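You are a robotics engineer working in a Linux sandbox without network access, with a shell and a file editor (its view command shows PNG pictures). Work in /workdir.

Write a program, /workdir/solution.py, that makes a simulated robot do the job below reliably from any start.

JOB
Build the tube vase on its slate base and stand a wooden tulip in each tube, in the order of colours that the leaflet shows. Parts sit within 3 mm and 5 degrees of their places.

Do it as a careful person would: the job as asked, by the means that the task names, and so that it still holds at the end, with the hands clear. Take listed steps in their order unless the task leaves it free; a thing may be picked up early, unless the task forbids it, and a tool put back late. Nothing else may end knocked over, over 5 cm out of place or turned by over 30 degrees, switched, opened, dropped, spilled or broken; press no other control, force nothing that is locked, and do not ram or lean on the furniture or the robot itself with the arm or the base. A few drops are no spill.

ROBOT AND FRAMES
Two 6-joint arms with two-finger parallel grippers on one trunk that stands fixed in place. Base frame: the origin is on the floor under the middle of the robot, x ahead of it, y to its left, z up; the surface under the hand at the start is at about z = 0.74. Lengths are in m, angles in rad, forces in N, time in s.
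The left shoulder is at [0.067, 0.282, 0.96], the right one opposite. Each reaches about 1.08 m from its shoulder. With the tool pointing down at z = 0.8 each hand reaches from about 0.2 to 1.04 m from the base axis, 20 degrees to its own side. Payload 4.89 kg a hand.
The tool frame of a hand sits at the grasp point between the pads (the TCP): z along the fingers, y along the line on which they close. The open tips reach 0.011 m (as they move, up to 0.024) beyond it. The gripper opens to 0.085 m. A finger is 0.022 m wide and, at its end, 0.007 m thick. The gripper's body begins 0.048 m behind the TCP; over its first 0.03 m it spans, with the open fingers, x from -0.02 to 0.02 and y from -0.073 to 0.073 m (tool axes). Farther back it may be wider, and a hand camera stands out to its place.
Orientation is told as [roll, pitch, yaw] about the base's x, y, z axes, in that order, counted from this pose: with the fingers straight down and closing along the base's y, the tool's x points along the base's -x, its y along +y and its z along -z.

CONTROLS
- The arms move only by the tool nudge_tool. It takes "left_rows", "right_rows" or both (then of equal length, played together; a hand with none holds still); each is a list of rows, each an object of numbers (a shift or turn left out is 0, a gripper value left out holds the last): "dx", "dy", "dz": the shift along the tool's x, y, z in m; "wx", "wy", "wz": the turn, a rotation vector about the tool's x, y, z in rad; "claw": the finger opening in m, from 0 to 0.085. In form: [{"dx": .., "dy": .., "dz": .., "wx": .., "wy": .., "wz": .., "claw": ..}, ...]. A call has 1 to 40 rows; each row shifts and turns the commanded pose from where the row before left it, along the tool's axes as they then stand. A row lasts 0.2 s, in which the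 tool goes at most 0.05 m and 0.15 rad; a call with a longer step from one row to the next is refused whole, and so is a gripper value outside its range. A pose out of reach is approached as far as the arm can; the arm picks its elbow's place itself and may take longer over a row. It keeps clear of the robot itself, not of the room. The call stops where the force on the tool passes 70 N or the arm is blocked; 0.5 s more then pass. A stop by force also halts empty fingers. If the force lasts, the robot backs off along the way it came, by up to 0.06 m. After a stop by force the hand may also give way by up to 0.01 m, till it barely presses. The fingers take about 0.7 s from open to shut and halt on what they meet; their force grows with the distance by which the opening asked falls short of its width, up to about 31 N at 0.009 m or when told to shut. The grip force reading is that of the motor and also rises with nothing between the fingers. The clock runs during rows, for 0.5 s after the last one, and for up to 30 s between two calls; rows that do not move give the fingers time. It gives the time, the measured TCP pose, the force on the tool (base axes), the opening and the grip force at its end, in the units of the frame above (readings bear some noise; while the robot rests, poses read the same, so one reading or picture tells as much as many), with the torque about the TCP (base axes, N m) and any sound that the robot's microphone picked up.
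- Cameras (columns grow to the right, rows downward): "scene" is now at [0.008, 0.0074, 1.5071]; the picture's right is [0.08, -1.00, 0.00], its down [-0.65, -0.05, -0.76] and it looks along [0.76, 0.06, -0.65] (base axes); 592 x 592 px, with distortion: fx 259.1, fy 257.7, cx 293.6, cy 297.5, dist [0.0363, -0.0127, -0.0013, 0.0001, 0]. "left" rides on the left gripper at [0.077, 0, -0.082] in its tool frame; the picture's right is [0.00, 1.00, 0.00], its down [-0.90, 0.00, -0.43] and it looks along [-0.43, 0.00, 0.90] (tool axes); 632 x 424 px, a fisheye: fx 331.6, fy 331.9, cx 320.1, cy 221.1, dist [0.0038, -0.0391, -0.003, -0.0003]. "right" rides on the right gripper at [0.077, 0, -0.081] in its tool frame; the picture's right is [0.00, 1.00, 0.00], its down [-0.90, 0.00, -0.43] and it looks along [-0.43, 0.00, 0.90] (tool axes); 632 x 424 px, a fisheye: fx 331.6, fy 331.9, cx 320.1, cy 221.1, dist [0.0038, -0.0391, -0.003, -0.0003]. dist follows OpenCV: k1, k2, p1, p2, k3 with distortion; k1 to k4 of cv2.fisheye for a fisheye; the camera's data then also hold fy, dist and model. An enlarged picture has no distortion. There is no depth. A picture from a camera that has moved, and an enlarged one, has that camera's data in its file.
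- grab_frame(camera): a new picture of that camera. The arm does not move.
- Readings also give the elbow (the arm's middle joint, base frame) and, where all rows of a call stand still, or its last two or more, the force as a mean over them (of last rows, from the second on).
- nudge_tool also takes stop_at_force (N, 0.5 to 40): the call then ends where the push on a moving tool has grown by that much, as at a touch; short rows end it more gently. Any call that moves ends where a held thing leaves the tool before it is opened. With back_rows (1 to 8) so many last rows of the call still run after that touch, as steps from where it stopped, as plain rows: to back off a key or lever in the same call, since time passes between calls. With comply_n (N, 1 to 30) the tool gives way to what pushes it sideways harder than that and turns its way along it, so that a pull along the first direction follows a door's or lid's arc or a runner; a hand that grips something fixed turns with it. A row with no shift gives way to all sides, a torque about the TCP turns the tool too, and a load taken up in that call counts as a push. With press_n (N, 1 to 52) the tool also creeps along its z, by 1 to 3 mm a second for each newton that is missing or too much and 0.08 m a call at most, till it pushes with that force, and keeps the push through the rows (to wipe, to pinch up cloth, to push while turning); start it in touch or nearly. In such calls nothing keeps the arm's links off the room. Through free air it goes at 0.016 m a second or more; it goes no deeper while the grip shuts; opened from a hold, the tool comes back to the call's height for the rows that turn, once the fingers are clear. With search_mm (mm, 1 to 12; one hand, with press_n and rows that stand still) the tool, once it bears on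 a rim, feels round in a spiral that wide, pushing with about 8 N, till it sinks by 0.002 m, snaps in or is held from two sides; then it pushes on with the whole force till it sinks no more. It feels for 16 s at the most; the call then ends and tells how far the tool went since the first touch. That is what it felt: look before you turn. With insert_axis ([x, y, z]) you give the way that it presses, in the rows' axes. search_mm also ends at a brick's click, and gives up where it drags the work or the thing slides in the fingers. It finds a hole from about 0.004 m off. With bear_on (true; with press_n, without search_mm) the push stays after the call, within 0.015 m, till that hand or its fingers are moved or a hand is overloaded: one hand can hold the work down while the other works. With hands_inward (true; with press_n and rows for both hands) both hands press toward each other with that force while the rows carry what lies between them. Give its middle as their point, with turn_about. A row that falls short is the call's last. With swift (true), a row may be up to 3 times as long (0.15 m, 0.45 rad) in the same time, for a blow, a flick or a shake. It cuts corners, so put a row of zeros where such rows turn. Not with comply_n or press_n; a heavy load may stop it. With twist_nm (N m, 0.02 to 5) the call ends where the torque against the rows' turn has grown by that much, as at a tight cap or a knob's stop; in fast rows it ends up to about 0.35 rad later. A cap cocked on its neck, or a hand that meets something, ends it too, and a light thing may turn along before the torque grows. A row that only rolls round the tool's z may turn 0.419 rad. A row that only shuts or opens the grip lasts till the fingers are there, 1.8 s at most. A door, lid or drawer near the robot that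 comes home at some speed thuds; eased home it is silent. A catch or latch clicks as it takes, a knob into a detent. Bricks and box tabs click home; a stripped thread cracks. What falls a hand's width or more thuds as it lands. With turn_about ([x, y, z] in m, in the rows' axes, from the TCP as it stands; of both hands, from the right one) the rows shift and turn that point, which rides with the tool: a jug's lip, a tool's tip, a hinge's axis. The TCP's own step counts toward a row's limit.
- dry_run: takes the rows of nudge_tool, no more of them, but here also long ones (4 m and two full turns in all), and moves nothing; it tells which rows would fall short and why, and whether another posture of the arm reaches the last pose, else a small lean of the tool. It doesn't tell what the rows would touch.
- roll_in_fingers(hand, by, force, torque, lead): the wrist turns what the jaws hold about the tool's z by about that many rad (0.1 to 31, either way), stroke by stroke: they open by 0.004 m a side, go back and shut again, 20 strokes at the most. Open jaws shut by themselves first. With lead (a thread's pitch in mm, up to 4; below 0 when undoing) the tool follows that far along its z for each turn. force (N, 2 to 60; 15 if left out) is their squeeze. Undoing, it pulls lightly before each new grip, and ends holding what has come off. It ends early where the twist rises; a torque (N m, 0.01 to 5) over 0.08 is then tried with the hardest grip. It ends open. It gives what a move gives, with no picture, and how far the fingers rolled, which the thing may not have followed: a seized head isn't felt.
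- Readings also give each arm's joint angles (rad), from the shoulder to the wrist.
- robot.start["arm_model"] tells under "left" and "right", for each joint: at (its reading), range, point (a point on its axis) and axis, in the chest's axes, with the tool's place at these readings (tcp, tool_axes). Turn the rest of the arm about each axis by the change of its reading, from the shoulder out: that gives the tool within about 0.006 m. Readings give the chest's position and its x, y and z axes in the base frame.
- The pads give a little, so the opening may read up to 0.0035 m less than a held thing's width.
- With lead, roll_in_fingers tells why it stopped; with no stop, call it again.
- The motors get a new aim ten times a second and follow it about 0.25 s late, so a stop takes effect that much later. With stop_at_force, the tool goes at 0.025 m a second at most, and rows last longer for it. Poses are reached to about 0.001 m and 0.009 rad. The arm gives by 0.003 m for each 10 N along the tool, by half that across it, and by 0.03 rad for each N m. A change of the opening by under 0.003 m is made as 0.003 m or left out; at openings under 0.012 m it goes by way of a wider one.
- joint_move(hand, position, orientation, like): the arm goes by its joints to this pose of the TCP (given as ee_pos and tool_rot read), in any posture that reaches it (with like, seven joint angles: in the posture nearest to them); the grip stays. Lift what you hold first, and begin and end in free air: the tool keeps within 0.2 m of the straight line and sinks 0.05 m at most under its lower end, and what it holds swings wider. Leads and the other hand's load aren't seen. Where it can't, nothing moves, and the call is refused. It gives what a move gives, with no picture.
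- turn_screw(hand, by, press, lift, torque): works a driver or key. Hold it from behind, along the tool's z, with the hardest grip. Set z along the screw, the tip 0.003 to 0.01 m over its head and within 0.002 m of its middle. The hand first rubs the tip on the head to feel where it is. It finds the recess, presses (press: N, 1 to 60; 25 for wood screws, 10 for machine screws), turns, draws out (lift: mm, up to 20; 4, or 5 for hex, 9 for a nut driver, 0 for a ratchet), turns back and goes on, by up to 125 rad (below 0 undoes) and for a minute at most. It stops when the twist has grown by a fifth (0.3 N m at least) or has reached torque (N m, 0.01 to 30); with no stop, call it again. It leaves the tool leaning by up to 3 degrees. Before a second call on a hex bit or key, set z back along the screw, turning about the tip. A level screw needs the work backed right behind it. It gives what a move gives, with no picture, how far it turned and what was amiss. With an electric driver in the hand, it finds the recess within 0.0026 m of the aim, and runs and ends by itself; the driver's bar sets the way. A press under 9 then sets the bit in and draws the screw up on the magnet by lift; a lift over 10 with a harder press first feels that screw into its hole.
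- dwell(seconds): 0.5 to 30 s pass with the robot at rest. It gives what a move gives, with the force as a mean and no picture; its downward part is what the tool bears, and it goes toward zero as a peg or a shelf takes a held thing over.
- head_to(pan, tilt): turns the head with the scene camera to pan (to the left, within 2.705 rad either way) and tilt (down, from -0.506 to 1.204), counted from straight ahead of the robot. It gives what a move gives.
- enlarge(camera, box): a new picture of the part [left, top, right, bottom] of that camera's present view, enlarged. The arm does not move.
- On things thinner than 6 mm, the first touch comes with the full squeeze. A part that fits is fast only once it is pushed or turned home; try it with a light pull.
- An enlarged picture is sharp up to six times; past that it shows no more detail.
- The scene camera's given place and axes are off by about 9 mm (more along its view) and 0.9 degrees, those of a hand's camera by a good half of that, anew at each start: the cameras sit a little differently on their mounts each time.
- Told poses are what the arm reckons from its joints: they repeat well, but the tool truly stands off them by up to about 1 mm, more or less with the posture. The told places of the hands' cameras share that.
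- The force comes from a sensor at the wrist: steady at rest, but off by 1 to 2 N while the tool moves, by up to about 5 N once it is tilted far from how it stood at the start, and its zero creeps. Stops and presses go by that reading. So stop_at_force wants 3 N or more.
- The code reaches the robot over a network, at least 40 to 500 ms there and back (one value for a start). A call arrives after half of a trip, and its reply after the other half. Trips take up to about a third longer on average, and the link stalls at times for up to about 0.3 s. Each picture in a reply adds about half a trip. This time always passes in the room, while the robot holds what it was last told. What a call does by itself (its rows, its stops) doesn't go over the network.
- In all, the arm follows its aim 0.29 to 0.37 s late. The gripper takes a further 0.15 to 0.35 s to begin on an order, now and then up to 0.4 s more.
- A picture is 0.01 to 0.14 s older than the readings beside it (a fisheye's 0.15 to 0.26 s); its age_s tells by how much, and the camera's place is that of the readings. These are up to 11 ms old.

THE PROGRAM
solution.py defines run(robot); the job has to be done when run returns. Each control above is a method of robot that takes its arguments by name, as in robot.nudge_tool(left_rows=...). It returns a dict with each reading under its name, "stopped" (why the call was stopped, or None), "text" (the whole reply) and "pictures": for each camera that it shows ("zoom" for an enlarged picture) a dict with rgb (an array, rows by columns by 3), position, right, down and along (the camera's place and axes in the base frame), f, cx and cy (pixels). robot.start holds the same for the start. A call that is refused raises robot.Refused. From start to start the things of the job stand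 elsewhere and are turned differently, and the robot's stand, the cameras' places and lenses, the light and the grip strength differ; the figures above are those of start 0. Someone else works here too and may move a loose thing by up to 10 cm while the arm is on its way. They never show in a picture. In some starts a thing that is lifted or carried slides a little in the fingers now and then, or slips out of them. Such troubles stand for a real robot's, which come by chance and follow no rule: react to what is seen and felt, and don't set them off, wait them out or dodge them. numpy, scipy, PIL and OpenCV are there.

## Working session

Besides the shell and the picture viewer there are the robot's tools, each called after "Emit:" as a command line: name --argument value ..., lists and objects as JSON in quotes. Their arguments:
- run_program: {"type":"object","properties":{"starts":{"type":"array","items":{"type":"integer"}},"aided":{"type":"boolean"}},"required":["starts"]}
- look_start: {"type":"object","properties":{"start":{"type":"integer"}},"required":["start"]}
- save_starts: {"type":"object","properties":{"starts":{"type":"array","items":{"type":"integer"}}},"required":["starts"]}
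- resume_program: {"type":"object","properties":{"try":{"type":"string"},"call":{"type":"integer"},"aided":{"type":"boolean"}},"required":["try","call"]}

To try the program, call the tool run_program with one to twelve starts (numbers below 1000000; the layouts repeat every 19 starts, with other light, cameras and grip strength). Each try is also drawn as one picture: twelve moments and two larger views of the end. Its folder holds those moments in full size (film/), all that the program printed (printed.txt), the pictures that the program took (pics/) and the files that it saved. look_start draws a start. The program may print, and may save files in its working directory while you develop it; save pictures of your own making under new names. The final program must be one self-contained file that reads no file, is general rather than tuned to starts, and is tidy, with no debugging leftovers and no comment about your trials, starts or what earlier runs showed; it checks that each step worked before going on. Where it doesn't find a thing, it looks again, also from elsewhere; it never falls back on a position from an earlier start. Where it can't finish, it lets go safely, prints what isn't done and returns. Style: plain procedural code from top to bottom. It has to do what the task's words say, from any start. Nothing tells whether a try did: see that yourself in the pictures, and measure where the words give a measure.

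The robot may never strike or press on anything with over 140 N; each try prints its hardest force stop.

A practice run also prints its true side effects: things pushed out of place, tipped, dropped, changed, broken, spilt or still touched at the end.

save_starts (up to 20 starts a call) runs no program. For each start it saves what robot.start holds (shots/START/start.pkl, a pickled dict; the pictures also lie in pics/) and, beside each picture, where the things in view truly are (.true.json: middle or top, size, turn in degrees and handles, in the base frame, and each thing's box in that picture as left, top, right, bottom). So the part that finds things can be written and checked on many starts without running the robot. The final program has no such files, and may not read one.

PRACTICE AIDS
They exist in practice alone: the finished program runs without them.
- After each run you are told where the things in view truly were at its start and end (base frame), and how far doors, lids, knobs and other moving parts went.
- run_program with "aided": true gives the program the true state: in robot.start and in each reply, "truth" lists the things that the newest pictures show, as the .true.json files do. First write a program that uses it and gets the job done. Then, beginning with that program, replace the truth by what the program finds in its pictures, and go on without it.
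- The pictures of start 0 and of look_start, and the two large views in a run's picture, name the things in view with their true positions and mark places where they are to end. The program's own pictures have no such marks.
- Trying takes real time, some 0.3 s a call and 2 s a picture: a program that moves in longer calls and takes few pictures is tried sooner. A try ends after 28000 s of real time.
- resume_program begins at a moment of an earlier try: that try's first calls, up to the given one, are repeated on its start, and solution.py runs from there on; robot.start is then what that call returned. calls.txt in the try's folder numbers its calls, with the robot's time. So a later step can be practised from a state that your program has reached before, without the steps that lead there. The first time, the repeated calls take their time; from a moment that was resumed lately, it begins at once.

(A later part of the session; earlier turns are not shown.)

```bash
cd /workdir; cat src/80_run.py; cat src_exp/75_upright.py; cat dev/x7.py; cat dev/u2.py
```

```text
# ---------------------------------------------------------------------------------------------
# The steps, and going on after one went wrong
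# ---------------------------------------------------------------------------------------------

# The leaflet's steps: what they are called, the kind of part, and its place in the slate's frame.
ORDINALS = ("first", "second", "third", "fourth", "fifth")
STEPS = ([(f"the {side} upright", "upright", shift(0, SIDE[side] * SLOT, SLATE_HEIGHT)) for side in HANDS]
         + [("the wide rail", "wide rail", shift(z=SLATE_HEIGHT + LOWER_STEP)),
            ("the narrow rail", "narrow rail", shift(z=SLATE_HEIGHT + UPPER_STEP))]
         + [(f"the {ordinal} tube from the left", "tube", shift(0, y, SLATE_HEIGHT - SOCKET_DEPTH))
            for ordinal, y in zip(ORDINALS, HOLES)]
         + [(f"the {ordinal} tulip from the right", "tulip", shift(0, y, SLATE_HEIGHT - SOCKET_DEPTH + TUBE_FLOOR))
            for ordinal, y in zip(ORDINALS, HOLES[::-1])])


def open_steps():
    return [step for step in STEPS if not any(np.allclose(step[2], place) for place in state["places"].values())]


def colour_gaps(name):
    """How unlike each of the leaflet's five colours a tulip is."""
    return np.array([np.linalg.norm(hue_of(dot) - hue_of(state["colours"][name])) for dot in state["wanted"]])


def hole_of(place):
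    return np.abs(HOLES - place[1, 3]).argmin()


def share_out(names, places):
    """These tulips in the order in which their colours best match the leaflet's for these places."""
    unlike = [[colour_gaps(name)[hole_of(place)] ** 2 for name in names] for place in places]
    return [names[index] for index in linear_sum_assignment(unlike)[1]]


def parts_for(kind, place):
    """The loose parts that may go to a place."""
    names = [name for name in state["things"] if kind_of(name) == kind and name not in state["places"]]
    if kind != "tulip":
        return names
    places = [other for _, other_kind, other in open_steps() if other_kind == kind]
    return [name for name, other in zip(share_out(names, places), places) if hole_of(other) == hole_of(place)]


def check_colours():
    """The loose tulips must have the colours that are still wanted; if they seem not to, they are all sought anew."""
    pairs = [(parts_for(kind, place)[0], place) for _, kind, place in open_steps() if kind == "tulip"]
    log('colours', [colour_gaps(name)[hole_of(place)] - colour_gaps(name).min() for name, place in pairs])
    if any(colour_gaps(name)[hole_of(place)] > colour_gaps(name).min() + 0.25 for name, place in pairs):
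        for name, _ in pairs:
            lose(name, "tulip", pose_of(name))
        raise Trouble("the tulips' colours, as seen so far, are not those of the leaflet")


def plan_put_down(hand):
    """The stops on the way to a resting place from which the held part can be taken again, and the way down there.
    At worst, it goes straight down."""
    name, start = state["held"][hand][0], state["aim"][hand]
    kind, drop = kind_of(name), shift(z=state["table"] - corners_of(kind_of(name), held_pose(hand))[:, 2].min())
    seat = seat_of(next(place for _, other, place in open_steps() if other == kind))
    plans = [(2, [start], drop @ held_pose(hand), drop @ start, drop @ start, start)]
    for rest, touch, last, stand_off in ways_to_rest(hand):
        stops = next(filter(None, (route(hand, raised(touch, height)) for height in (CARRY, 0.08, 0.12, 0.18))), None)
        if stops is not None:
            note(name, kind, rest)
            plans.append((best_plan([name], seat) is None, stops, rest, touch, last, stand_off))
            note(name, kind, None)
        if plans[-1][0] == 0:
            break
    log('put down', name, [(p[0], middle_of(kind, p[2]), p[2][:3, 2], lean_and_spin(p[3]), lean_and_spin(p[4])) for p in [min(plans, key=lambda plan: plan[0])]])
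    return min(plans, key=lambda plan: plan[0])[1:]


def still_holds(hand):
    """True if the hand holds a part. One that has left the fingers is noted as lost."""
    if state["held"][hand]:
        name = state["held"][hand][0]
        set_fingers(hand, 0.0)
        if finger_gap(hand) < 0.003:
            lose(name, kind_of(name), held_pose(hand))
            state["held"][hand] = None
    return state["held"][hand] is not None


def put_down(hand):
    """Puts the held part down. The hand creeps all the way, since the part may hang otherwise than it seems to,
    and looks at it again if it meets something too early."""
    name = state["held"][hand][0]
    for attempt in range(4):
        if attempt and not still_holds(hand):
            raise Trouble(f"the {name} has slipped out of the fingers")
        if attempt:
            lift_clear(hand)
            find_hold(hand)
        stops, rest, touch, last, stand_off = plan_put_down(hand)
        heights = (*np.arange(stops[-1][2, 3] - touch[2, 3], 0.007, -0.004), *np.arange(0.006, -0.003, -0.001))
        if feel(hand, way_through([state["aim"][hand], *stops], 0.005), 10):
            feel(hand, [raised(touch, height) for height in heights], 7)
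        log('touch', (tool_pose(hand) - touch)[:3, 3] * 1000, state["readings"][hand + "_wrist_force"])
        if apart(tool_pose(hand), touch) < 0.012:
            if apart(touch, last) > 0.001:
                feel(hand, way_through([state["aim"][hand], last], 0.003), 7)
            break
    log('put', (tool_pose(hand) - last)[:3, 3] * 1000, state["readings"][hand + "_wrist_force"])
    set_fingers(hand, finger_gap(hand) + 2 * ROOM[kind_of(name)])
    state["held"][hand] = None
    note(name, kind_of(name), rest)
    move(hand, [raised(state["aim"][hand], CLEAR), state["aim"][hand] @ inverse(last) @ stand_off], pace=0.4)


def clear_hands():
    """Lets things come to rest, notes what has left the fingers, puts down what has not, and parks both hands."""
    state["readings"] = state["robot"].dwell(seconds=1.5)
    for hand in HANDS:
        state["aim"][hand] = tool_pose(hand)
        if still_holds(hand) or finger_gap(hand) < 0.08:
            lift_clear(hand)
    for hand in sorted(HANDS, key=lambda hand: state["held"][hand] is not None):
        if state["held"][hand]:
            put_down(hand)
        park(hand)


def check_seats():
    """Looks at the seats that were filled last, down to a part that is there, and at the next for parts that slid in."""
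    borne = None
    for name, place in reversed(list(state["places"].items())):
        if borne in (None, kind_of(name)):
            if is_seated(name, place):
                borne = kind_of(name)
            else:
                del state["places"][name]
                lose(name, kind_of(name), seat_of(place))
    set_slate(pose_of("slate"))
    for _, kind, place in open_steps():
        for name in [name for name in parts_for(kind, place) if pose_of(name) is None or apart(pose_of(name), seat_of(place)) < 0.02][:1]:
            if is_seated(name, place):
                set_seated(name, place)


def note_seated():
    """Counts the parts as seated that have been found down on a seat of theirs."""
    for _, kind, place in open_steps():
        room = 0.008 if kind == "tulip" else 0.004
        for name in parts_for(kind, place):
            off = inverse(seat_of(place)) @ pose_of(name)
            if abs(off[2, 3]) < room and np.hypot(*off[:2, 3]) < 2 * room and off[2, 2] > 0.99:
                log('found seated', name)
                set_seated(name, place)


def add_part(kind, place):
    """Brings a part to its place, or first to where it can be taken better."""
    if kind == "tulip":
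        check_colours()
    names = parts_for(kind, place)
    plan = best_plan(names, seat_of(place))
    if plan is not None:
        pick(*plan)
        return assemble(plan[1], place)
    plan = best_rescue(names)
    if plan is None:
        for name in names:
            lose(name, kind, pose_of(name))
        raise Trouble(f"no hand can take a {kind} where it seems to lie")
    name, hand = plan[:2]
    pick(*plan)
    put_down(hand)
    park(hand)
    lose(name, kind, pose_of(name))
    find_lost()


def build():
    """Does the steps in their order. After trouble, and at the end, it looks how things stand."""
    unsure = False
    for _ in range(len(STEPS) + 16):
        try:
            if unsure or not open_steps():
                clear_hands()
                check_vase()
                check_seats()
                take_stock()
                note_seated()
                unsure = False
                if not open_steps():
                    return
            snapshot()  # dev
            add_part(*open_steps()[0][1:])
        except (Trouble, state["robot"].Refused) as trouble:
            log('TROUBLE', str(trouble))
            print(f"Trouble: {trouble}.")
            unsure = True
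    clear_hands()


def run(robot):
    try:
        if resumed(robot): set_slate(pose_of("slate")); return build()  # dev
        begin(robot)
        survey()
        build()
    except (Trouble, Impasse, robot.Refused) as trouble:
        print(f"Stopped: {trouble}.")
    undone = [title for title, _, _ in open_steps()]
    standing = [name for name in TULIPS if name in state["places"]]
    if not undone and share_out(standing, [state["places"][name] for name in standing]) != standing:
        undone.append("the order of the colours")
    print("Not done: " + ", ".join(undone) + "." if undone else "The vase is built and the tulips stand in the leaflet's order.")
# ---------------------------------------------------------------------------------------------
# Standing a tulip upright: let go by its stem it leans on the rim, but set down by its head it stands free
# ---------------------------------------------------------------------------------------------

HEAD_OPENING = 2 * HEAD_RADIUS + 0.013      # how far the fingers open round a tulip's head
SHOWN = 0.06                                # how far a tulip is drawn out of its tube to see how it hangs


def head_offset(pose, seat):
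    """How far a tulip's head is beside the axis of its tube."""
    return np.hypot(*apply(inverse(seat) @ pose, (0, 0, HEAD_MIDDLE))[:2])


def best_head_grip(name, pose, seat):
    """The hand and the grip, in the tulip's frame, that hold it by the widest part of its head with the most room."""
    boxes, options = obstacles([name]), [(np.inf, None, None)]
    for hand, lean, spin in itertools.product(HANDS, (0.5, 0.7, 0.9, 1.1), np.arange(-1.5, 1.6, 0.25)):
        held_at = turn(z=spin) @ shift(z=HEAD_MIDDLE) @ turn(y=-lean) @ DOWN @ shift(z=0.012 - finger_reach(2 * HEAD_RADIUS))
        cost = 0.5 * abs(lean - 0.7) + awkwardness(hand, seat @ held_at) + 0.3 * (apart(lookout(hand), state["aim"][hand]) < 0.01)
        cost += sum(way_out(hand, part @ held_at, HEAD_OPENING, boxes, SHOWN)[0] for part in (pose, seat))
        options.append((cost, hand, held_at))
    log('head grip', [(o[0], o[1], o[1] and lean_and_spin(seat @ o[2])) for o in [min(options, key=lambda option: option[0])]])
    return min(options, key=lambda option: option[0])[1:]


def take_by_head(name, hand, held_at):
    """Shuts the fingers on a standing tulip's head."""
    tool = pose_of(name) @ held_at
    travel(hand, way_out(hand, tool, HEAD_OPENING, obstacles([name]), CLEAR)[1], HEAD_OPENING)
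    spot([hand], name, 0.005)
    tool = shift(*apply(pose_of(name), (0, 0, HEAD_MIDDLE)) - apply(tool @ inverse(held_at), (0, 0, HEAD_MIDDLE))) @ tool
    settle(hand, raised(tool, CLEAR))
    feel(hand, way_through([raised(tool, CLEAR), tool], 0.005), 6)
    set_fingers(hand, 0.0)
    log('head gap', finger_gap(hand), state["readings"][hand + "_grip_force"], state["readings"][hand + "_wrist_force"], (tool_pose(hand) - tool)[:3, 3] * 1000)


def measure_hang(hand, seat):
    """Looks from two sides how the tulip hangs from the fingers that hold its head."""
    name, hold = state["held"][hand]
    tool = tool_pose(hand)
    guess, cover = tool @ hold, all_but(name) + placed_boxes("tube", seat)
    pictures = close_ups("tulip", guess, [hand], 0.02) + [side_view(hand, seat)]
    pivot = guess @ shift(z=HEAD_MIDDLE)
    pose = search(pictures, "tulip", guess, pivot, (0.004, 0.004, 0.002, 0.06, 0.06, 0), 0.001, cover)
    pose, share, _ = refine(pictures, "tulip", pose, pivot, np.array([0.003, 0.003, 0.002, 0.03, 0.03, 0.0]), cover)
    log('hang', twist_of(inverse(pivot) @ pose @ inverse(guess) @ pivot) * 1000, share, (inverse(seat) @ pose)[:3, 2:].T * 1000, truth_error("tulip", pose))
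    if is_there(pictures, "tulip", pose, cover):
        state["held"][hand] = (name, inverse(tool) @ pose)


def stand_upright(name, pose):
    """Draws a leaning tulip a little way out by its head, and sets it down plumb in the middle of its tube."""
    place = state["places"][name]
    seat = seat_of(place)
    hand, held_at = best_head_grip(name, pose, seat)
    if hand is None:
        return
    note(name, "tulip", pose)
    take_by_head(name, hand, held_at)
    height = apply(tool_pose(hand) @ inverse(held_at), (0, 0, HEAD_MIDDLE))[2]
    del state["places"][name]
    note(name, "tulip", None)
    state["held"][hand] = (name, inverse(held_at))
    move(hand, [raised(state["aim"][hand], 0.015), raised(seat, SHOWN) @ held_at], pace=0.3)
    watch(hand, [seat @ held_at, way_out(hand, seat @ held_at, HEAD_OPENING, obstacles(), CLEAR)[1]])
    for _ in range(2):
        measure_hang(hand, seat)
        settle(hand, raised(seat, SHOWN) @ inverse(state["held"][hand][1]))
    last = seat @ inverse(state["held"][hand][1])
    last = raised(last, height + 0.0008 - apply(last @ inverse(held_at), (0, 0, HEAD_MIDDLE))[2])
    log('height', (last - seat @ inverse(state["held"][hand][1]))[2, 3] * 1000)
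    settle(hand, raised(last, 0.006))
    feel(hand, way_through([raised(last, 0.006), last], 0.001), 4)
    log('set', (tool_pose(hand) - last)[:3, 3] * 1000, (inverse(seat) @ held_pose(hand))[:3, 2:].T * 1000, state["readings"][hand + "_wrist_force"], bool(state["readings"]["stopped"]))
    set_fingers(hand, HEAD_OPENING)
    state["held"][hand] = None
    move(hand, [raised(state["aim"][hand], CLEAR), way_out(hand, state["aim"][hand], HEAD_OPENING, obstacles(), CLEAR)[1]], pace=0.4)
    set_seated(name, place)



_assemble = assemble
def assemble(hand, place):
    name = state["held"][hand][0]
    _assemble(hand, place)
    for k in range(2):
        stand_upright(name, state["last seen"][name])
        is_seated(name, place)
        log('RESULT', apply(inverse(seat_of(place)) @ state["last seen"][name], (0, 0, HEAD_MIDDLE)) * 1000)
    if len(open_steps()) <= 3:
        raise Impasse("test over")
import re,pickle,sys
from load import *
run='041_start143'; m=module(); m.ECHO=False
pairs=[(54,55),(60,61),(85,86),(91,92),(159,160),(165,166),(191,192),(197,198)]
ps={p['call']:p for p in pictures(m,run,999,sum(pairs,()))}
st=pickle.load(open(f'/workdir/runs/{run}/state.pkl','rb')); m.state.update(st)
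slate=m.pose_of('slate')
H={int(g[1]):g for g in (re.match(r'#(\d+) hang .*\[\[(.*?)\] \[(.*?)\]\]',l) for l in open(f'/workdir/runs/{run}/log.txt')) if g}
GAM=float(sys.argv[1])
def plane(p,pose,lo,hi):
    eye=m.camera_pose(p)[:3,3]; h=np.arange(lo,hi,0.001); axis=pose[:3,3]+h[:,None]*pose[:3,2]
    side=m.unit(np.cross(pose[:3,2],axis[0]-eye)); s=np.arange(-90,91)*0.0001
    im=(m.sample(p['image'],m.to_pixels(p,axis[:,None]+s[None,:,None]*side))/255)**GAM
    g=np.linalg.norm(cv2.Sobel(cv2.GaussianBlur(im,(0,0),2,sigmaY=1.5),cv2.CV_32F,1,0),axis=2)
    g=cv2.GaussianBlur((g==cv2.dilate(g,np.ones((1,9))))*g/(g+np.median(g)*2),(0,0),2.5,sigmaY=0.1)
    t=(h-h.mean())/(hi-lo); best=(-1,)
    for d in np.arange(-40,41,1.0):
        prof=m.sample(g,np.dstack([np.arange(181)[None]+d*t[:,None],np.tile(np.arange(len(h))[:,None],(1,181))])).mean(axis=0)
        for r in range(35,42):
            sc=prof[:-2*r]+prof[2*r:]; k=sc.argmax()
            best=max(best,(sc[k],d,k+r-90,r))
    sc,d,o,r=best
    a=pose[:3,3]+lo*pose[:3,2]+side*(o-d/2)*1e-4; b=pose[:3,3]+hi*pose[:3,2]+side*(o+d/2)*1e-4
    return m.unit(np.cross(a-eye,b-eye)),eye,'%.3f %5.1f %4.1f %.1f'%(sc,d*1e-4/(hi-lo)*1000,o/10,r/10)
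for a,b in pairs:
    seat=slate@m.shift(0,m.HOLES[4 if a<120 else 3],0.021)
    z=np.array(H[b][2].split(),float)/1000; o=np.array(H[b][3].split(),float)/1000
    pose=seat@m.shift(*o)@m.turn(-z[1],z[0],0)
    T=[t for t in ps[b]['truth'] if t['name']=='wooden tulip']; t=min(T,key=lambda t:np.linalg.norm(t['centre']-m.apply(pose,(0,0,.1245))))
    for lo,hi in ((0.085,0.196),(0.085,0.145)):
        P=[plane(ps[n],pose,lo,hi) for n in (a,b)]
        ax=m.unit(np.cross(P[0][0],P[1][0])); ax*=np.sign(ax[2])
        print(b,t['tilt'],'lean',np.round(ax[:2]*1000,1),'%.2f deg'%np.degrees(np.hypot(*ax[:2])),[p[2] for p in P])
```

```bash
cd /workdir; cat src/20_shapes.py src/30_vision.py
```

```text
# ---------------------------------------------------------------------------------------------
# The parts of the kit
#
# "edges" holds points on a part's edges with their directions. "boxes" holds its bulk, each as
# middle, half sizes and the radius by which it is rounded in plan. A round part has a "profile"
# of (radius, z) pairs, because its outline depends on where it is seen from.
# ---------------------------------------------------------------------------------------------

HOLES = 0.048 * np.arange(2, -3, -1)        # along slate and rails, from left to right
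SLOT = 0.134                                # from the middle to each slot
SLATE_HEIGHT, RAIL_HEIGHT, BLOCK_HEIGHT = 0.024, 0.012, 0.032
TENON, LOWER_STEP, UPPER_STEP, UPRIGHT_TOP = 0.013, 0.036, 0.096, 0.114
TUBE_RADIUS, BORE, TUBE_LENGTH, TUBE_FLOOR, SOCKET_DEPTH = 0.012, 0.01, 0.138, 0.003, 0.006
STEM_RADIUS, LEAF_FOOT, HEAD_RADIUS, HEAD_MIDDLE = 0.0035, 0.146, 0.0152, 0.224
HEAD = ((0.006, 0.2015), (0.0095, 0.204), (0.0122, 0.209), (0.0142, 0.216), (HEAD_RADIUS, HEAD_MIDDLE), (0.0145, 0.233), (0.013, 0.241))
LEAFLET_LEAN, STRIP, DOT_PITCH = 0.5, (0.151, 0.064), 0.014


def line(start, end, spacing=0.003, trim=0.002):
    start, end = np.array(start, float), np.array(end, float)
    length = np.linalg.norm(end - start)
    along = np.linspace(trim, length - trim, max(2, int(length / spacing)))
    direction = np.tile((end - start) / length, (len(along), 1))
    return np.hstack([start + along[:, None] * direction, direction])


def ring(x, y, z, radius, count=24):
    cos, sin = np.cos(np.arange(count) * 2 * np.pi / count), np.sin(np.arange(count) * 2 * np.pi / count)
    return np.c_[x + radius * cos, y + radius * sin, np.full(count, z), -sin, cos, np.zeros(count)]


def oblong(x, y, z, width, length, spacing=0.003, trim=0.002):
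    corners = [(x + a * width / 2, y + b * length / 2, z) for a, b in ((-1, -1), (1, -1), (1, 1), (-1, 1))]
    return np.vstack([line(corners[i - 1], corners[i], spacing, trim) for i in range(4)])


def plate_shape(width, length, height, marks):
    """A flat part, long along y, with its origin in the middle of its underside."""
    rims = [oblong(0, 0, z, width, length, 0.004, 0.004) for z in (0.0, height)]
    return {"edges": np.vstack(rims + marks), "height": height,
            "boxes": np.array([[0, 0, height / 2, width / 2, length / 2, height / 2, 0]])}


def pierced_shape(width, length, height, slot_width):
    holes = [ring(0, y, height, 0.013) for y in HOLES]
    slots = [oblong(0, y, height, slot_width + 0.0015, 0.0135) for y in (-SLOT, SLOT)]
    return plate_shape(width, length, height, holes + slots)


def upright_shape():
    """The stepped board, wide along x, with its origin in the middle of its lowest shoulder."""
    edges, boxes = [], []
    for half, low, high, cut in ((0.019, -TENON, 0.0, 0.003), (0.029, 0.0, LOWER_STEP, 0.0),
                                 (0.019, LOWER_STEP, UPPER_STEP, 0.002), (0.010, UPPER_STEP, UPRIGHT_TOP, 0.003)):
        boxes.append([0, 0, (low + high) / 2, half, 0.006, (high - low) / 2, 0])
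        bottom, top = (low + cut, high) if low < 0 else (low, high - cut)
        for x, y in itertools.product((-half, half), (-0.006, 0.006)):
            edges.append(line((x, y, bottom), (x, y, top), 0.002, 0.001))
    for inner, outer, z in ((0.0, 0.017, -TENON), (0.02, 0.029, 0.0), (0.02, 0.029, LOWER_STEP),
                            (0.011, 0.018, UPPER_STEP), (0.0, 0.0085, UPRIGHT_TOP)):
        half = 0.006 if 0 <= z <= LOWER_STEP else 0.005
        for side in (-1, 1):
            edges.append(line((side * outer, -half, z), (side * outer, half, z), 0.0015, 0.001))
            edges += [line((side * inner, y, z), (side * outer, y, z), 0.0015, 0.001) for y in (-half, half)]
    return {"edges": np.vstack(edges), "boxes": np.array(boxes)}


def on_leaflet(right, up):
    """A place on the printed sheet, in the frame of the leaflet's foot."""
    return np.array([up * np.sin(LEAFLET_LEAN), -right, up * np.cos(LEAFLET_LEAN)])


def leaflet_shape():
    """The sheet's rim, the grid of its eight panels, and the strip that shows the vase from above."""
    ends = [((-0.21, up), (0.21, up)) for up in (0.0, 0.297)] + [((right, 0.0), (right, 0.297)) for right in (-0.21, 0.21)]
    ends += [((-0.2, up), (0.2, up)) for up in (0.139, 0.268)] + [((right, 0.008), (right, 0.268)) for right in (-0.1, 0.0, 0.1)]
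    edges = [line(on_leaflet(*a), on_leaflet(*b), 0.008) for a, b in ends]
    strip = [on_leaflet(STRIP[0] + a * 0.0455, STRIP[1] + b * 0.013) for a, b in ((-1, -1), (1, -1), (1, 1), (-1, 1))]
    edges += [line(strip[i - 1], strip[i], 0.002) for i in range(4)]
    boxes = [[*on_leaflet(0, up) + (0.03, 0, 0), 0.042, 0.21, 0.019, 0] for up in np.arange(0.02, 0.29, 0.037)]
    return {"edges": np.vstack(edges), "boxes": np.array(boxes), "clear": True}


BLOCK_HOLES = [(0.041, y) for y in HOLES]
BLOCK_SLOTS = [(-0.032, 0.06), (-0.032, -0.02)]

SHAPES = {
    "slate": pierced_shape(0.09, 0.312, SLATE_HEIGHT, 0.04),
    "wide rail": pierced_shape(0.056, 0.308, RAIL_HEIGHT, 0.038),
    "narrow rail": pierced_shape(0.042, 0.308, RAIL_HEIGHT, 0.02),
    "block": plate_shape(0.136, 0.24, BLOCK_HEIGHT, [ring(x, y, BLOCK_HEIGHT, 0.013) for x, y in BLOCK_HOLES]),
    "upright": upright_shape(),
    "leaflet": leaflet_shape(),
    "tube": {"edges": np.vstack([ring(0, 0, z, radius, 36) for radius, z in
                                 ((0.0113, 0.001), (BORE, TUBE_FLOOR), (BORE, TUBE_LENGTH), (TUBE_RADIUS, TUBE_LENGTH))]),
             "profile": [((TUBE_RADIUS, 0.003), (TUBE_RADIUS, TUBE_LENGTH), 0.005), ((BORE, 0.005), (BORE, TUBE_LENGTH), 0.012)],
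             "boxes": np.array([[0, 0, TUBE_LENGTH / 2, 0, 0, TUBE_LENGTH / 2, TUBE_RADIUS]]), "clear": True},
    "tulip": {"edges": ring(0, 0, 0.0005, STEM_RADIUS - 0.0003, 16),
              "profile": [((STEM_RADIUS, 0.002), (STEM_RADIUS, 0.2), 0.004), *((low, high, 0.0012) for low, high in zip(HEAD, HEAD[1:]))],
              "boxes": np.array([[0, 0, 0.1, 0, 0, 0.1, STEM_RADIUS], [0, 0, 0.225, 0, 0, 0.024, 0.016]])},
    "rest": {"boxes": np.array([[0, 0, 0.004, 0.112, 0.127, 0.004, 0], [-0.076, 0, 0.016, 0.005, 0.127, 0.016, 0],
                                [0.098, 0, 0.011, 0.005, 0.127, 0.011, 0]])},
}


# ---------------------------------------------------------------------------------------------
# Pictures
# ---------------------------------------------------------------------------------------------

def told_pose(picture):
    pose = shift(*picture["position"])
    u, _, v = np.linalg.svd(np.array([picture["right"], picture["down"], picture["along"]]).T)
    pose[:3, :3] = u @ v
    return pose


def camera_pose(picture):
    """Where the camera truly was: its told pose, corrected for how it sits on its mount."""
    return picture["told"] @ state["correction"][picture["camera"]]


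def to_pixels(picture, points):
    local = apply(inverse(camera_pose(picture)), points)
    return local[..., :2] / np.maximum(local[..., 2:], 1e-3) * picture["f"] + (picture["cx"], picture["cy"])


def in_view(picture, pixels, border=3):
    return ((pixels > border) & (pixels < np.array(picture["rgb"].shape[1::-1]) - 1 - border)).all(axis=-1)


def sample(image, pixels):
    """The image's values at any array of pixel places; zero outside it."""
    flat = pixels.reshape(-1, 2).astype(np.float32)
    grid = np.pad(flat, ((0, -len(flat) % 1024), (0, 0))).reshape(-1, 1024, 2)
    values = cv2.remap(image, grid, None, cv2.INTER_LINEAR).reshape(-1, *image.shape[2:])
    return values[:len(flat)].reshape(pixels.shape[:-1] + image.shape[2:])


def photograph(camera, points):
    """An enlarged picture that takes in these points."""
    lens = state["lens"][camera]
    pose = told_pose(lens) if camera == "scene" else tool_pose(camera) @ state["mount"][camera]
    local = apply(inverse(pose @ state["correction"][camera]), points)
    radius = np.hypot(local[:, 0], local[:, 1]) + 1e-9
    off_axis = np.arctan2(radius, local[:, 2])
    spread = np.tan(np.minimum(off_axis, 1.2)) if camera == "scene" else off_axis
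    pixels = local[:, :2] * (spread / radius)[:, None] * lens["f"] + (lens["cx"], lens["cy"])
    size = np.array(lens["rgb"].shape[1::-1])
    low = np.clip(pixels.min(axis=0), 0, size - 40)
    high = np.clip(pixels.max(axis=0), low + 40, size)
    picture = state["robot"].enlarge(camera=camera, box=[int(v) for v in (*low, *high)])["pictures"]["zoom"]
    picture.update(camera=camera, told=told_pose(picture), cover=covering_boxes(camera))
    picture["image"] = cv2.GaussianBlur(picture["rgb"].astype(np.float32), (0, 0), 0.7)
    return picture


def around(middle, radius):
    """Six points at this distance round a place."""
    return np.asarray(middle) + radius * np.vstack([np.eye(3), -np.eye(3)])


def corners_of(kind, pose, margin=0.0):
    boxes = SHAPES[kind]["boxes"]
    halves = boxes[:, 3:6] + boxes[:, 6:] * (1, 1, 0) + margin
    signs = np.array(list(itertools.product((-1, 1), repeat=3)))
    return apply(pose, (boxes[:, None, :3] + halves[:, None] * signs).reshape(-1, 3))


def placed_boxes(kind, pose):
    """A thing's bulk as a list of (pose, half sizes, rounding)."""
    return [(pose @ shift(*box[:3]), box[3:6], box[6]) for box in SHAPES[kind]["boxes"]]


def covering_boxes(camera, hands=HANDS):
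    """The grippers and arms as they now stand, for what they hide from this camera."""
    boxes = []
    for hand in hands:
        tool, gap = tool_pose(hand), finger_gap(hand)
        tips = finger_reach(gap)
        for side in (-1, 1):
            boxes.append((tool @ shift(0, side * (gap / 2 + 0.004), tips - 0.019), np.array([0.012, 0.0055, 0.021]), 0))
            boxes.append((tool @ shift(0, side * (gap / 2 + 0.016), tips - 0.05), np.array([0.015, 0.018, 0.016]), 0))
        boxes.append((tool @ shift(z=-0.075), np.array([0.02, 0.045 + gap / 3, 0.026]), 0))
        if hand != camera:
            boxes.append((tool @ shift(z=-0.16), np.array([0.0, 0.0, 0.075]), 0.05))
            boxes.append((tool @ shift(0.07, 0, -0.097), np.array([0.035, 0.018, 0.022]), 0))
            boxes += [(shift(*ball[:3]), np.full(3, 0.048), 0) for ball in arm_balls(hand, tool[None])[0][0]]
    return boxes


def hidden(eye, points, boxes):
    """Which of the points lie behind one of the boxes, seen from the eye."""
    result = np.zeros(len(points), bool)
    for pose, half, rounding in boxes:
        back = inverse(pose)
        half = half + np.array([0.7, 0.7, 0.0]) * rounding - 0.0004
        start = apply(back, eye)
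        rays = apply(back, points) - start + 1e-9
        first, second = (-half - start) / rays, (half - start) / rays
        enter, leave = np.minimum(first, second).max(axis=1), np.maximum(first, second).min(axis=1)
        result |= (enter < leave) & (enter < 1) & (leave > 0)
    return result


def edges_facing(kind, eye):
    """The edge points of a shape that can be seen from an eye in its own frame."""
    shape = SHAPES[kind]
    edges = shape["edges"]
    for (*ends, spacing), side in itertools.product(shape.get("profile", ()), (-1, 1)):
        (radius, z), (widening, rise) = ends[0], np.subtract(ends[1], ends[0])
        grazing = (radius + (eye[2] - z) * widening / rise) / np.hypot(eye[0], eye[1])
        if abs(grazing) < 1:
            bearing = np.arctan2(eye[1], eye[0]) + side * np.arccos(grazing)
            flank = [(radius * np.cos(bearing), radius * np.sin(bearing), z) for radius, z in ends]
            edges = np.vstack([edges, line(*flank, spacing, 0.0006)])
    if "profile" in shape or shape.get("clear"):
        return edges
    return edges[~hidden(eye, edges[:, :3], placed_boxes(kind, np.eye(4)))]


def visible_edges(picture, kind, pose, cover=()):
    """Points and directions, in the base frame, of a thing's edges that this picture should show."""
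    eye = camera_pose(picture)[:3, 3]
    edges = edges_facing(kind, apply(inverse(pose), eye))
    points, directions = apply(pose, edges[:, :3]), edges[:, 3:] @ pose[:3, :3].T
    keep = in_view(picture, to_pixels(picture, points)) & ~hidden(eye, points, picture["cover"] + list(cover))
    return points[keep], directions[keep]


# ---------------------------------------------------------------------------------------------
# Matching a shape to pictures
# ---------------------------------------------------------------------------------------------

def edge_field(image, blur, weight=1.0):
    """The direction of the edges as (cos, sin) of twice their angle; faint edges count almost as strong ones."""
    lifted = np.sqrt(image + 6.0)
    dx = cv2.Sobel(lifted, cv2.CV_32F, 1, 0) / 8
    dy = cv2.Sobel(lifted, cv2.CV_32F, 0, 1) / 8
    xx, yy, xy = (dx * dx).sum(axis=2), (dy * dy).sum(axis=2), (dx * dy).sum(axis=2)
    strength = xx + yy
    field = np.dstack([yy - xx, -2 * xy]) * (weight / (strength + max(0.004, 6 * np.median(strength))))[..., None]
    return cv2.GaussianBlur(field, (0, 0), blur) - cv2.GaussianBlur(field, (0, 0), 2.5 * blur + 2)


def agreement(picture, points, directions, moves, tolerance):
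    """For each move of these edge points, and for each point, how well it then lies on an edge of the picture."""
    distance = np.median(apply(inverse(camera_pose(picture)), points)[:, 2])
    blur = round(max(0.8, tolerance * picture["f"] / distance) * 2) / 2
    if ("field", blur) not in picture:
        picture["field", blur] = edge_field(picture["image"], blur, picture.get("weight", 1.0))
    to_camera = (inverse(camera_pose(picture)) @ moves).astype(np.float32)
    axes = to_camera[:, :3, :3].transpose(0, 2, 1)
    local, along = points.astype(np.float32) @ axes + to_camera[:, None, :3, 3], directions.astype(np.float32) @ axes
    flat = local[..., :2] / np.maximum(local[..., 2:], 1e-3)
    x, y = np.moveaxis(along[..., :2] - flat * along[..., 2:], -1, 0)
    field = sample(picture["field", blur], flat * picture["f"] + (picture["cx"], picture["cy"]))
    return (field[..., 0] * (x * x - y * y) + field[..., 1] * 2 * x * y) / (x * x + y * y + 1e-9)


def greenness(image):
    red, green, blue = np.moveaxis(image + 8, -1, 0)
    return np.clip(np.log(green / np.maximum(red, blue)) / 0.25, 0, 1)


def stem_tints(picture, guess, poses, cover, spacing):
    """For each of many poses of a tulip near a guess, how green the picture is along what it shows of the stem."""
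    heights = np.arange(0.003, HEAD[0][1], spacing)[:, None]
    stem = guess[:3, 3] + heights * guess[:3, 2]
    shown = in_view(picture, to_pixels(picture, stem)) & ~hidden(camera_pose(picture)[:3, 3], stem, picture["cover"] + list(cover))
    if "green" not in picture:
        picture["green"] = greenness(picture["image"])
    if not shown.any():
        return np.zeros((len(poses), 0))
    return sample(picture["green"], to_pixels(picture, poses[:, None, :3, 3] + heights[shown] * poses[:, None, :3, 2]))


def likeness(picture, kind, guess, poses, tolerance, cover=()):
    """For each of many poses near a guess, how well the shape's edges lie on the picture's, and a tulip's stem on green."""
    points, directions = visible_edges(picture, kind, guess, cover)
    if len(points) < 20:
        return np.zeros(len(poses))
    some, scores = slice(None, None, 1 + len(points) // 220), []
    for batch in np.array_split(poses, 1 + len(poses) // 2000):
        scores.append(agreement(picture, points[some], directions[some], batch @ inverse(guess), tolerance).mean(axis=1))
        if kind == "tulip":
            tints = stem_tints(picture, guess, batch, cover, 0.008)
            scores[-1] += 0.2 * (tints - 0.5).sum(axis=1) / max(8, tints.shape[1])
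    return np.concatenate(scores)


def poses_round(kind, pose, pivot, ranges, tolerance):
    """A grid of poses round `pose`; `ranges` gives its reach along and about the pivot's axes."""
    lever = np.linalg.norm(corners_of(kind, inverse(pivot) @ pose), axis=1).max()
    steps = 1.6 * tolerance * np.array([1, 1, 1, 1 / lever, 1 / lever, 1 / lever])
    axes = [np.arange(-int(r / s), int(r / s) + 1) * s for r, s in zip(ranges, steps)]
    twists = np.stack(np.meshgrid(*axes, indexing="ij"), axis=-1).reshape(-1, 6)
    moves = np.tile(np.eye(4), (len(twists), 1, 1))
    moves[:, :3, 3], moves[:, :3, :3] = twists[:, :3], Rotation.from_rotvec(twists[:, 3:]).as_matrix()
    return pivot @ moves @ inverse(pivot) @ pose


def search(pictures, kind, pose, pivot, ranges, tolerance, cover=()):
    """The pose of such a grid that suits the pictures best."""
    poses = poses_round(kind, pose, pivot, ranges, tolerance)
    return poses[np.argmax(sum(likeness(picture, kind, pose, poses, tolerance, cover) for picture in pictures))]


def edge_offsets(picture, kind, pose, reach, cover):
    """For each visible edge point: the point, the way across the edge, and how far the pictured edge lies that way."""
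    points, directions = visible_edges(picture, kind, pose, cover)
    if len(points) < 10:
        return np.zeros((0, 3)), np.zeros((0, 3)), np.zeros(0), np.zeros(0)
    camera = camera_pose(picture)
    local, along = apply(inverse(camera), points), directions @ camera[:3, :3]
    flat = local[:, :2] / local[:, 2:]
    tangent = unit(along[:, :2] - flat * along[:, 2:])
    normal = tangent[:, ::-1] * (-1, 1)
    pixel_size = local[:, 2] / picture["f"]
    span = max(1.5, reach / np.median(pixel_size))
    across = np.arange(-np.ceil(span) - 1.5, np.ceil(span) + 1.6, 0.5)
    places = (flat * picture["f"] + (picture["cx"], picture["cy"]))[:, None] + across[:, None] * normal[:, None]
    profile = np.sqrt(sum(sample(picture["image"], places + o * tangent[:, None]) for o in (-2, -1, 0, 1, 2)) / 5 + 6)
    slope = np.linalg.norm(profile[:, 2:] - profile[:, :-2], axis=2)
    before, here, after, across = slope[:, :-2], slope[:, 1:-1], slope[:, 2:], across[2:-2]
    merit = here * (here >= before) * (here > after) * np.exp(-0.5 * (across / span) ** 2)
    best = np.arange(len(points)), merit.argmax(axis=1)
    found = across[best[1]] + 0.25 * (before - after)[best] / np.minimum((before - 2 * here + after)[best], -1e-6)
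    trust = (merit[best] > 0) * here[best] ** 2 / (here[best] ** 2 + 0.1 ** 2)
    ways = unit(np.c_[normal, -(normal * flat).sum(axis=1)])
    offsets = np.where(trust > 0, found, 0) * pixel_size * np.hypot(ways[:, 0], ways[:, 1])
    return points, ways @ camera[:3, :3].T, offsets, trust


def refine(pictures, kind, pose, pivot, slack, cover=(), reaches=(0.003, 0.002, 0.0013, 0.001, 0.001)):
    """Fits the pose to the edges; `slack` is how far it may stray along and about the pivot's axes.

    Gives the pose, the share of the edges that it explains, and the fit's information matrix.
    """
    back, total = inverse(pivot), np.zeros(6)
    stiffness = np.diag(1 / np.maximum(slack, 1e-6) ** 2)
    share, information = 0.0, np.zeros((6, 6))
    for reach in reaches:
        parts = [edge_offsets(picture, kind, pose, reach, cover) for picture in pictures]
        points, ways, offsets, trust = (np.concatenate(part) for part in zip(*parts))
        if len(points) < 20:
            return pose, 0.0, information
        ways = ways @ pivot[:3, :3]
        jacobian = np.hstack([ways, np.cross(apply(back, points), ways)])
        change = np.zeros(6)
        for scale in (reach / 2, reach / 3, reach / 3):
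            weights = trust / (1 + ((offsets - jacobian @ change) / scale) ** 2) / 0.001 ** 2
            information = jacobian.T @ (jacobian * weights[:, None])
            change = np.linalg.solve(information + stiffness, jacobian.T @ (weights * offsets) - stiffness @ total)
        total += change
        pose = pivot @ step_of(change) @ back @ pose
        share = np.mean(trust * (np.abs(offsets - jacobian @ change) < 0.0006))
    return pose, share, information


def top_view(picture, middle, height, radius, cell):
    """The level plane at this height, as seen from above, with x along the rows and y along the columns."""
    offsets = np.arange(-int(radius / cell), int(radius / cell) + 1) * cell
    x, y = np.meshgrid(middle[0] + offsets, middle[1] + offsets, indexing="ij")
    points = np.dstack([x, y, np.full_like(x, height)])
    pixels = to_pixels(picture, points)
    fineness = cell * picture["f"] / np.linalg.norm(camera_pose(picture)[:3, 3] - (*middle[:2], height))
    image = cv2.GaussianBlur(picture["image"], (0, 0), max(0.3, 0.35 * fineness))
    return sample(image, pixels), in_view(picture, pixels), points


def scan(picture, kind, middle, radius, yaws, skip=()):
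    """The likeliest pose of a flat part within `radius` of a place, at one of these yaws, but not on the `skip` boxes."""
    shape, cell = SHAPES[kind], 0.002
    edges = shape["edges"][np.abs(shape["edges"][:, 2] - shape["height"]) < 1e-6]
    image, inside, points = top_view(picture, middle, state["table"] + shape["height"], radius + 0.17, cell)
    field = edge_field(np.where(inside[..., None], image, picture["image"].mean(axis=(0, 1))), 0.9)
    eye = camera_pose(picture)[:3, 3]
    free = ~hidden(eye, 2 * points.reshape(-1, 3) - eye, skip).reshape(inside.shape)
    field *= cv2.erode((inside & free).astype(np.float32), np.ones((5, 5)))[..., None]
    size = (cv2.getOptimalDFTSize(len(field)),) * 2
    spectra = [np.fft.rfft2(field[..., k], size) for k in range(2)]
    near = np.linalg.norm(points[..., :2] - middle[:2], axis=2) < radius
    best = (-1.0, None)
    for yaw in yaws:
        spin = turn(z=yaw)
        cells = tuple(np.round(apply(spin, edges[:, :3])[:, :2] / cell).astype(int).T)
        along = edges[:, 3:] @ spin[:3, :3].T
        total = 0
        for spectrum, values in zip(spectra, (along[:, 1] ** 2 - along[:, 0] ** 2, 2 * along[:, 0] * along[:, 1])):
            pattern = np.zeros(size, np.float32)
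            np.add.at(pattern, cells, values / len(edges))
            total = total + spectrum * np.conj(np.fft.rfft2(pattern))
        scores = np.fft.irfft2(total, size)[:len(field), :len(field)] * near
        at = np.unravel_index(scores.argmax(), scores.shape)
        if scores[at] > best[0]:
            best = (scores[at], shift(*points[at][:2], state["table"]) @ spin)
    return best[1]
```

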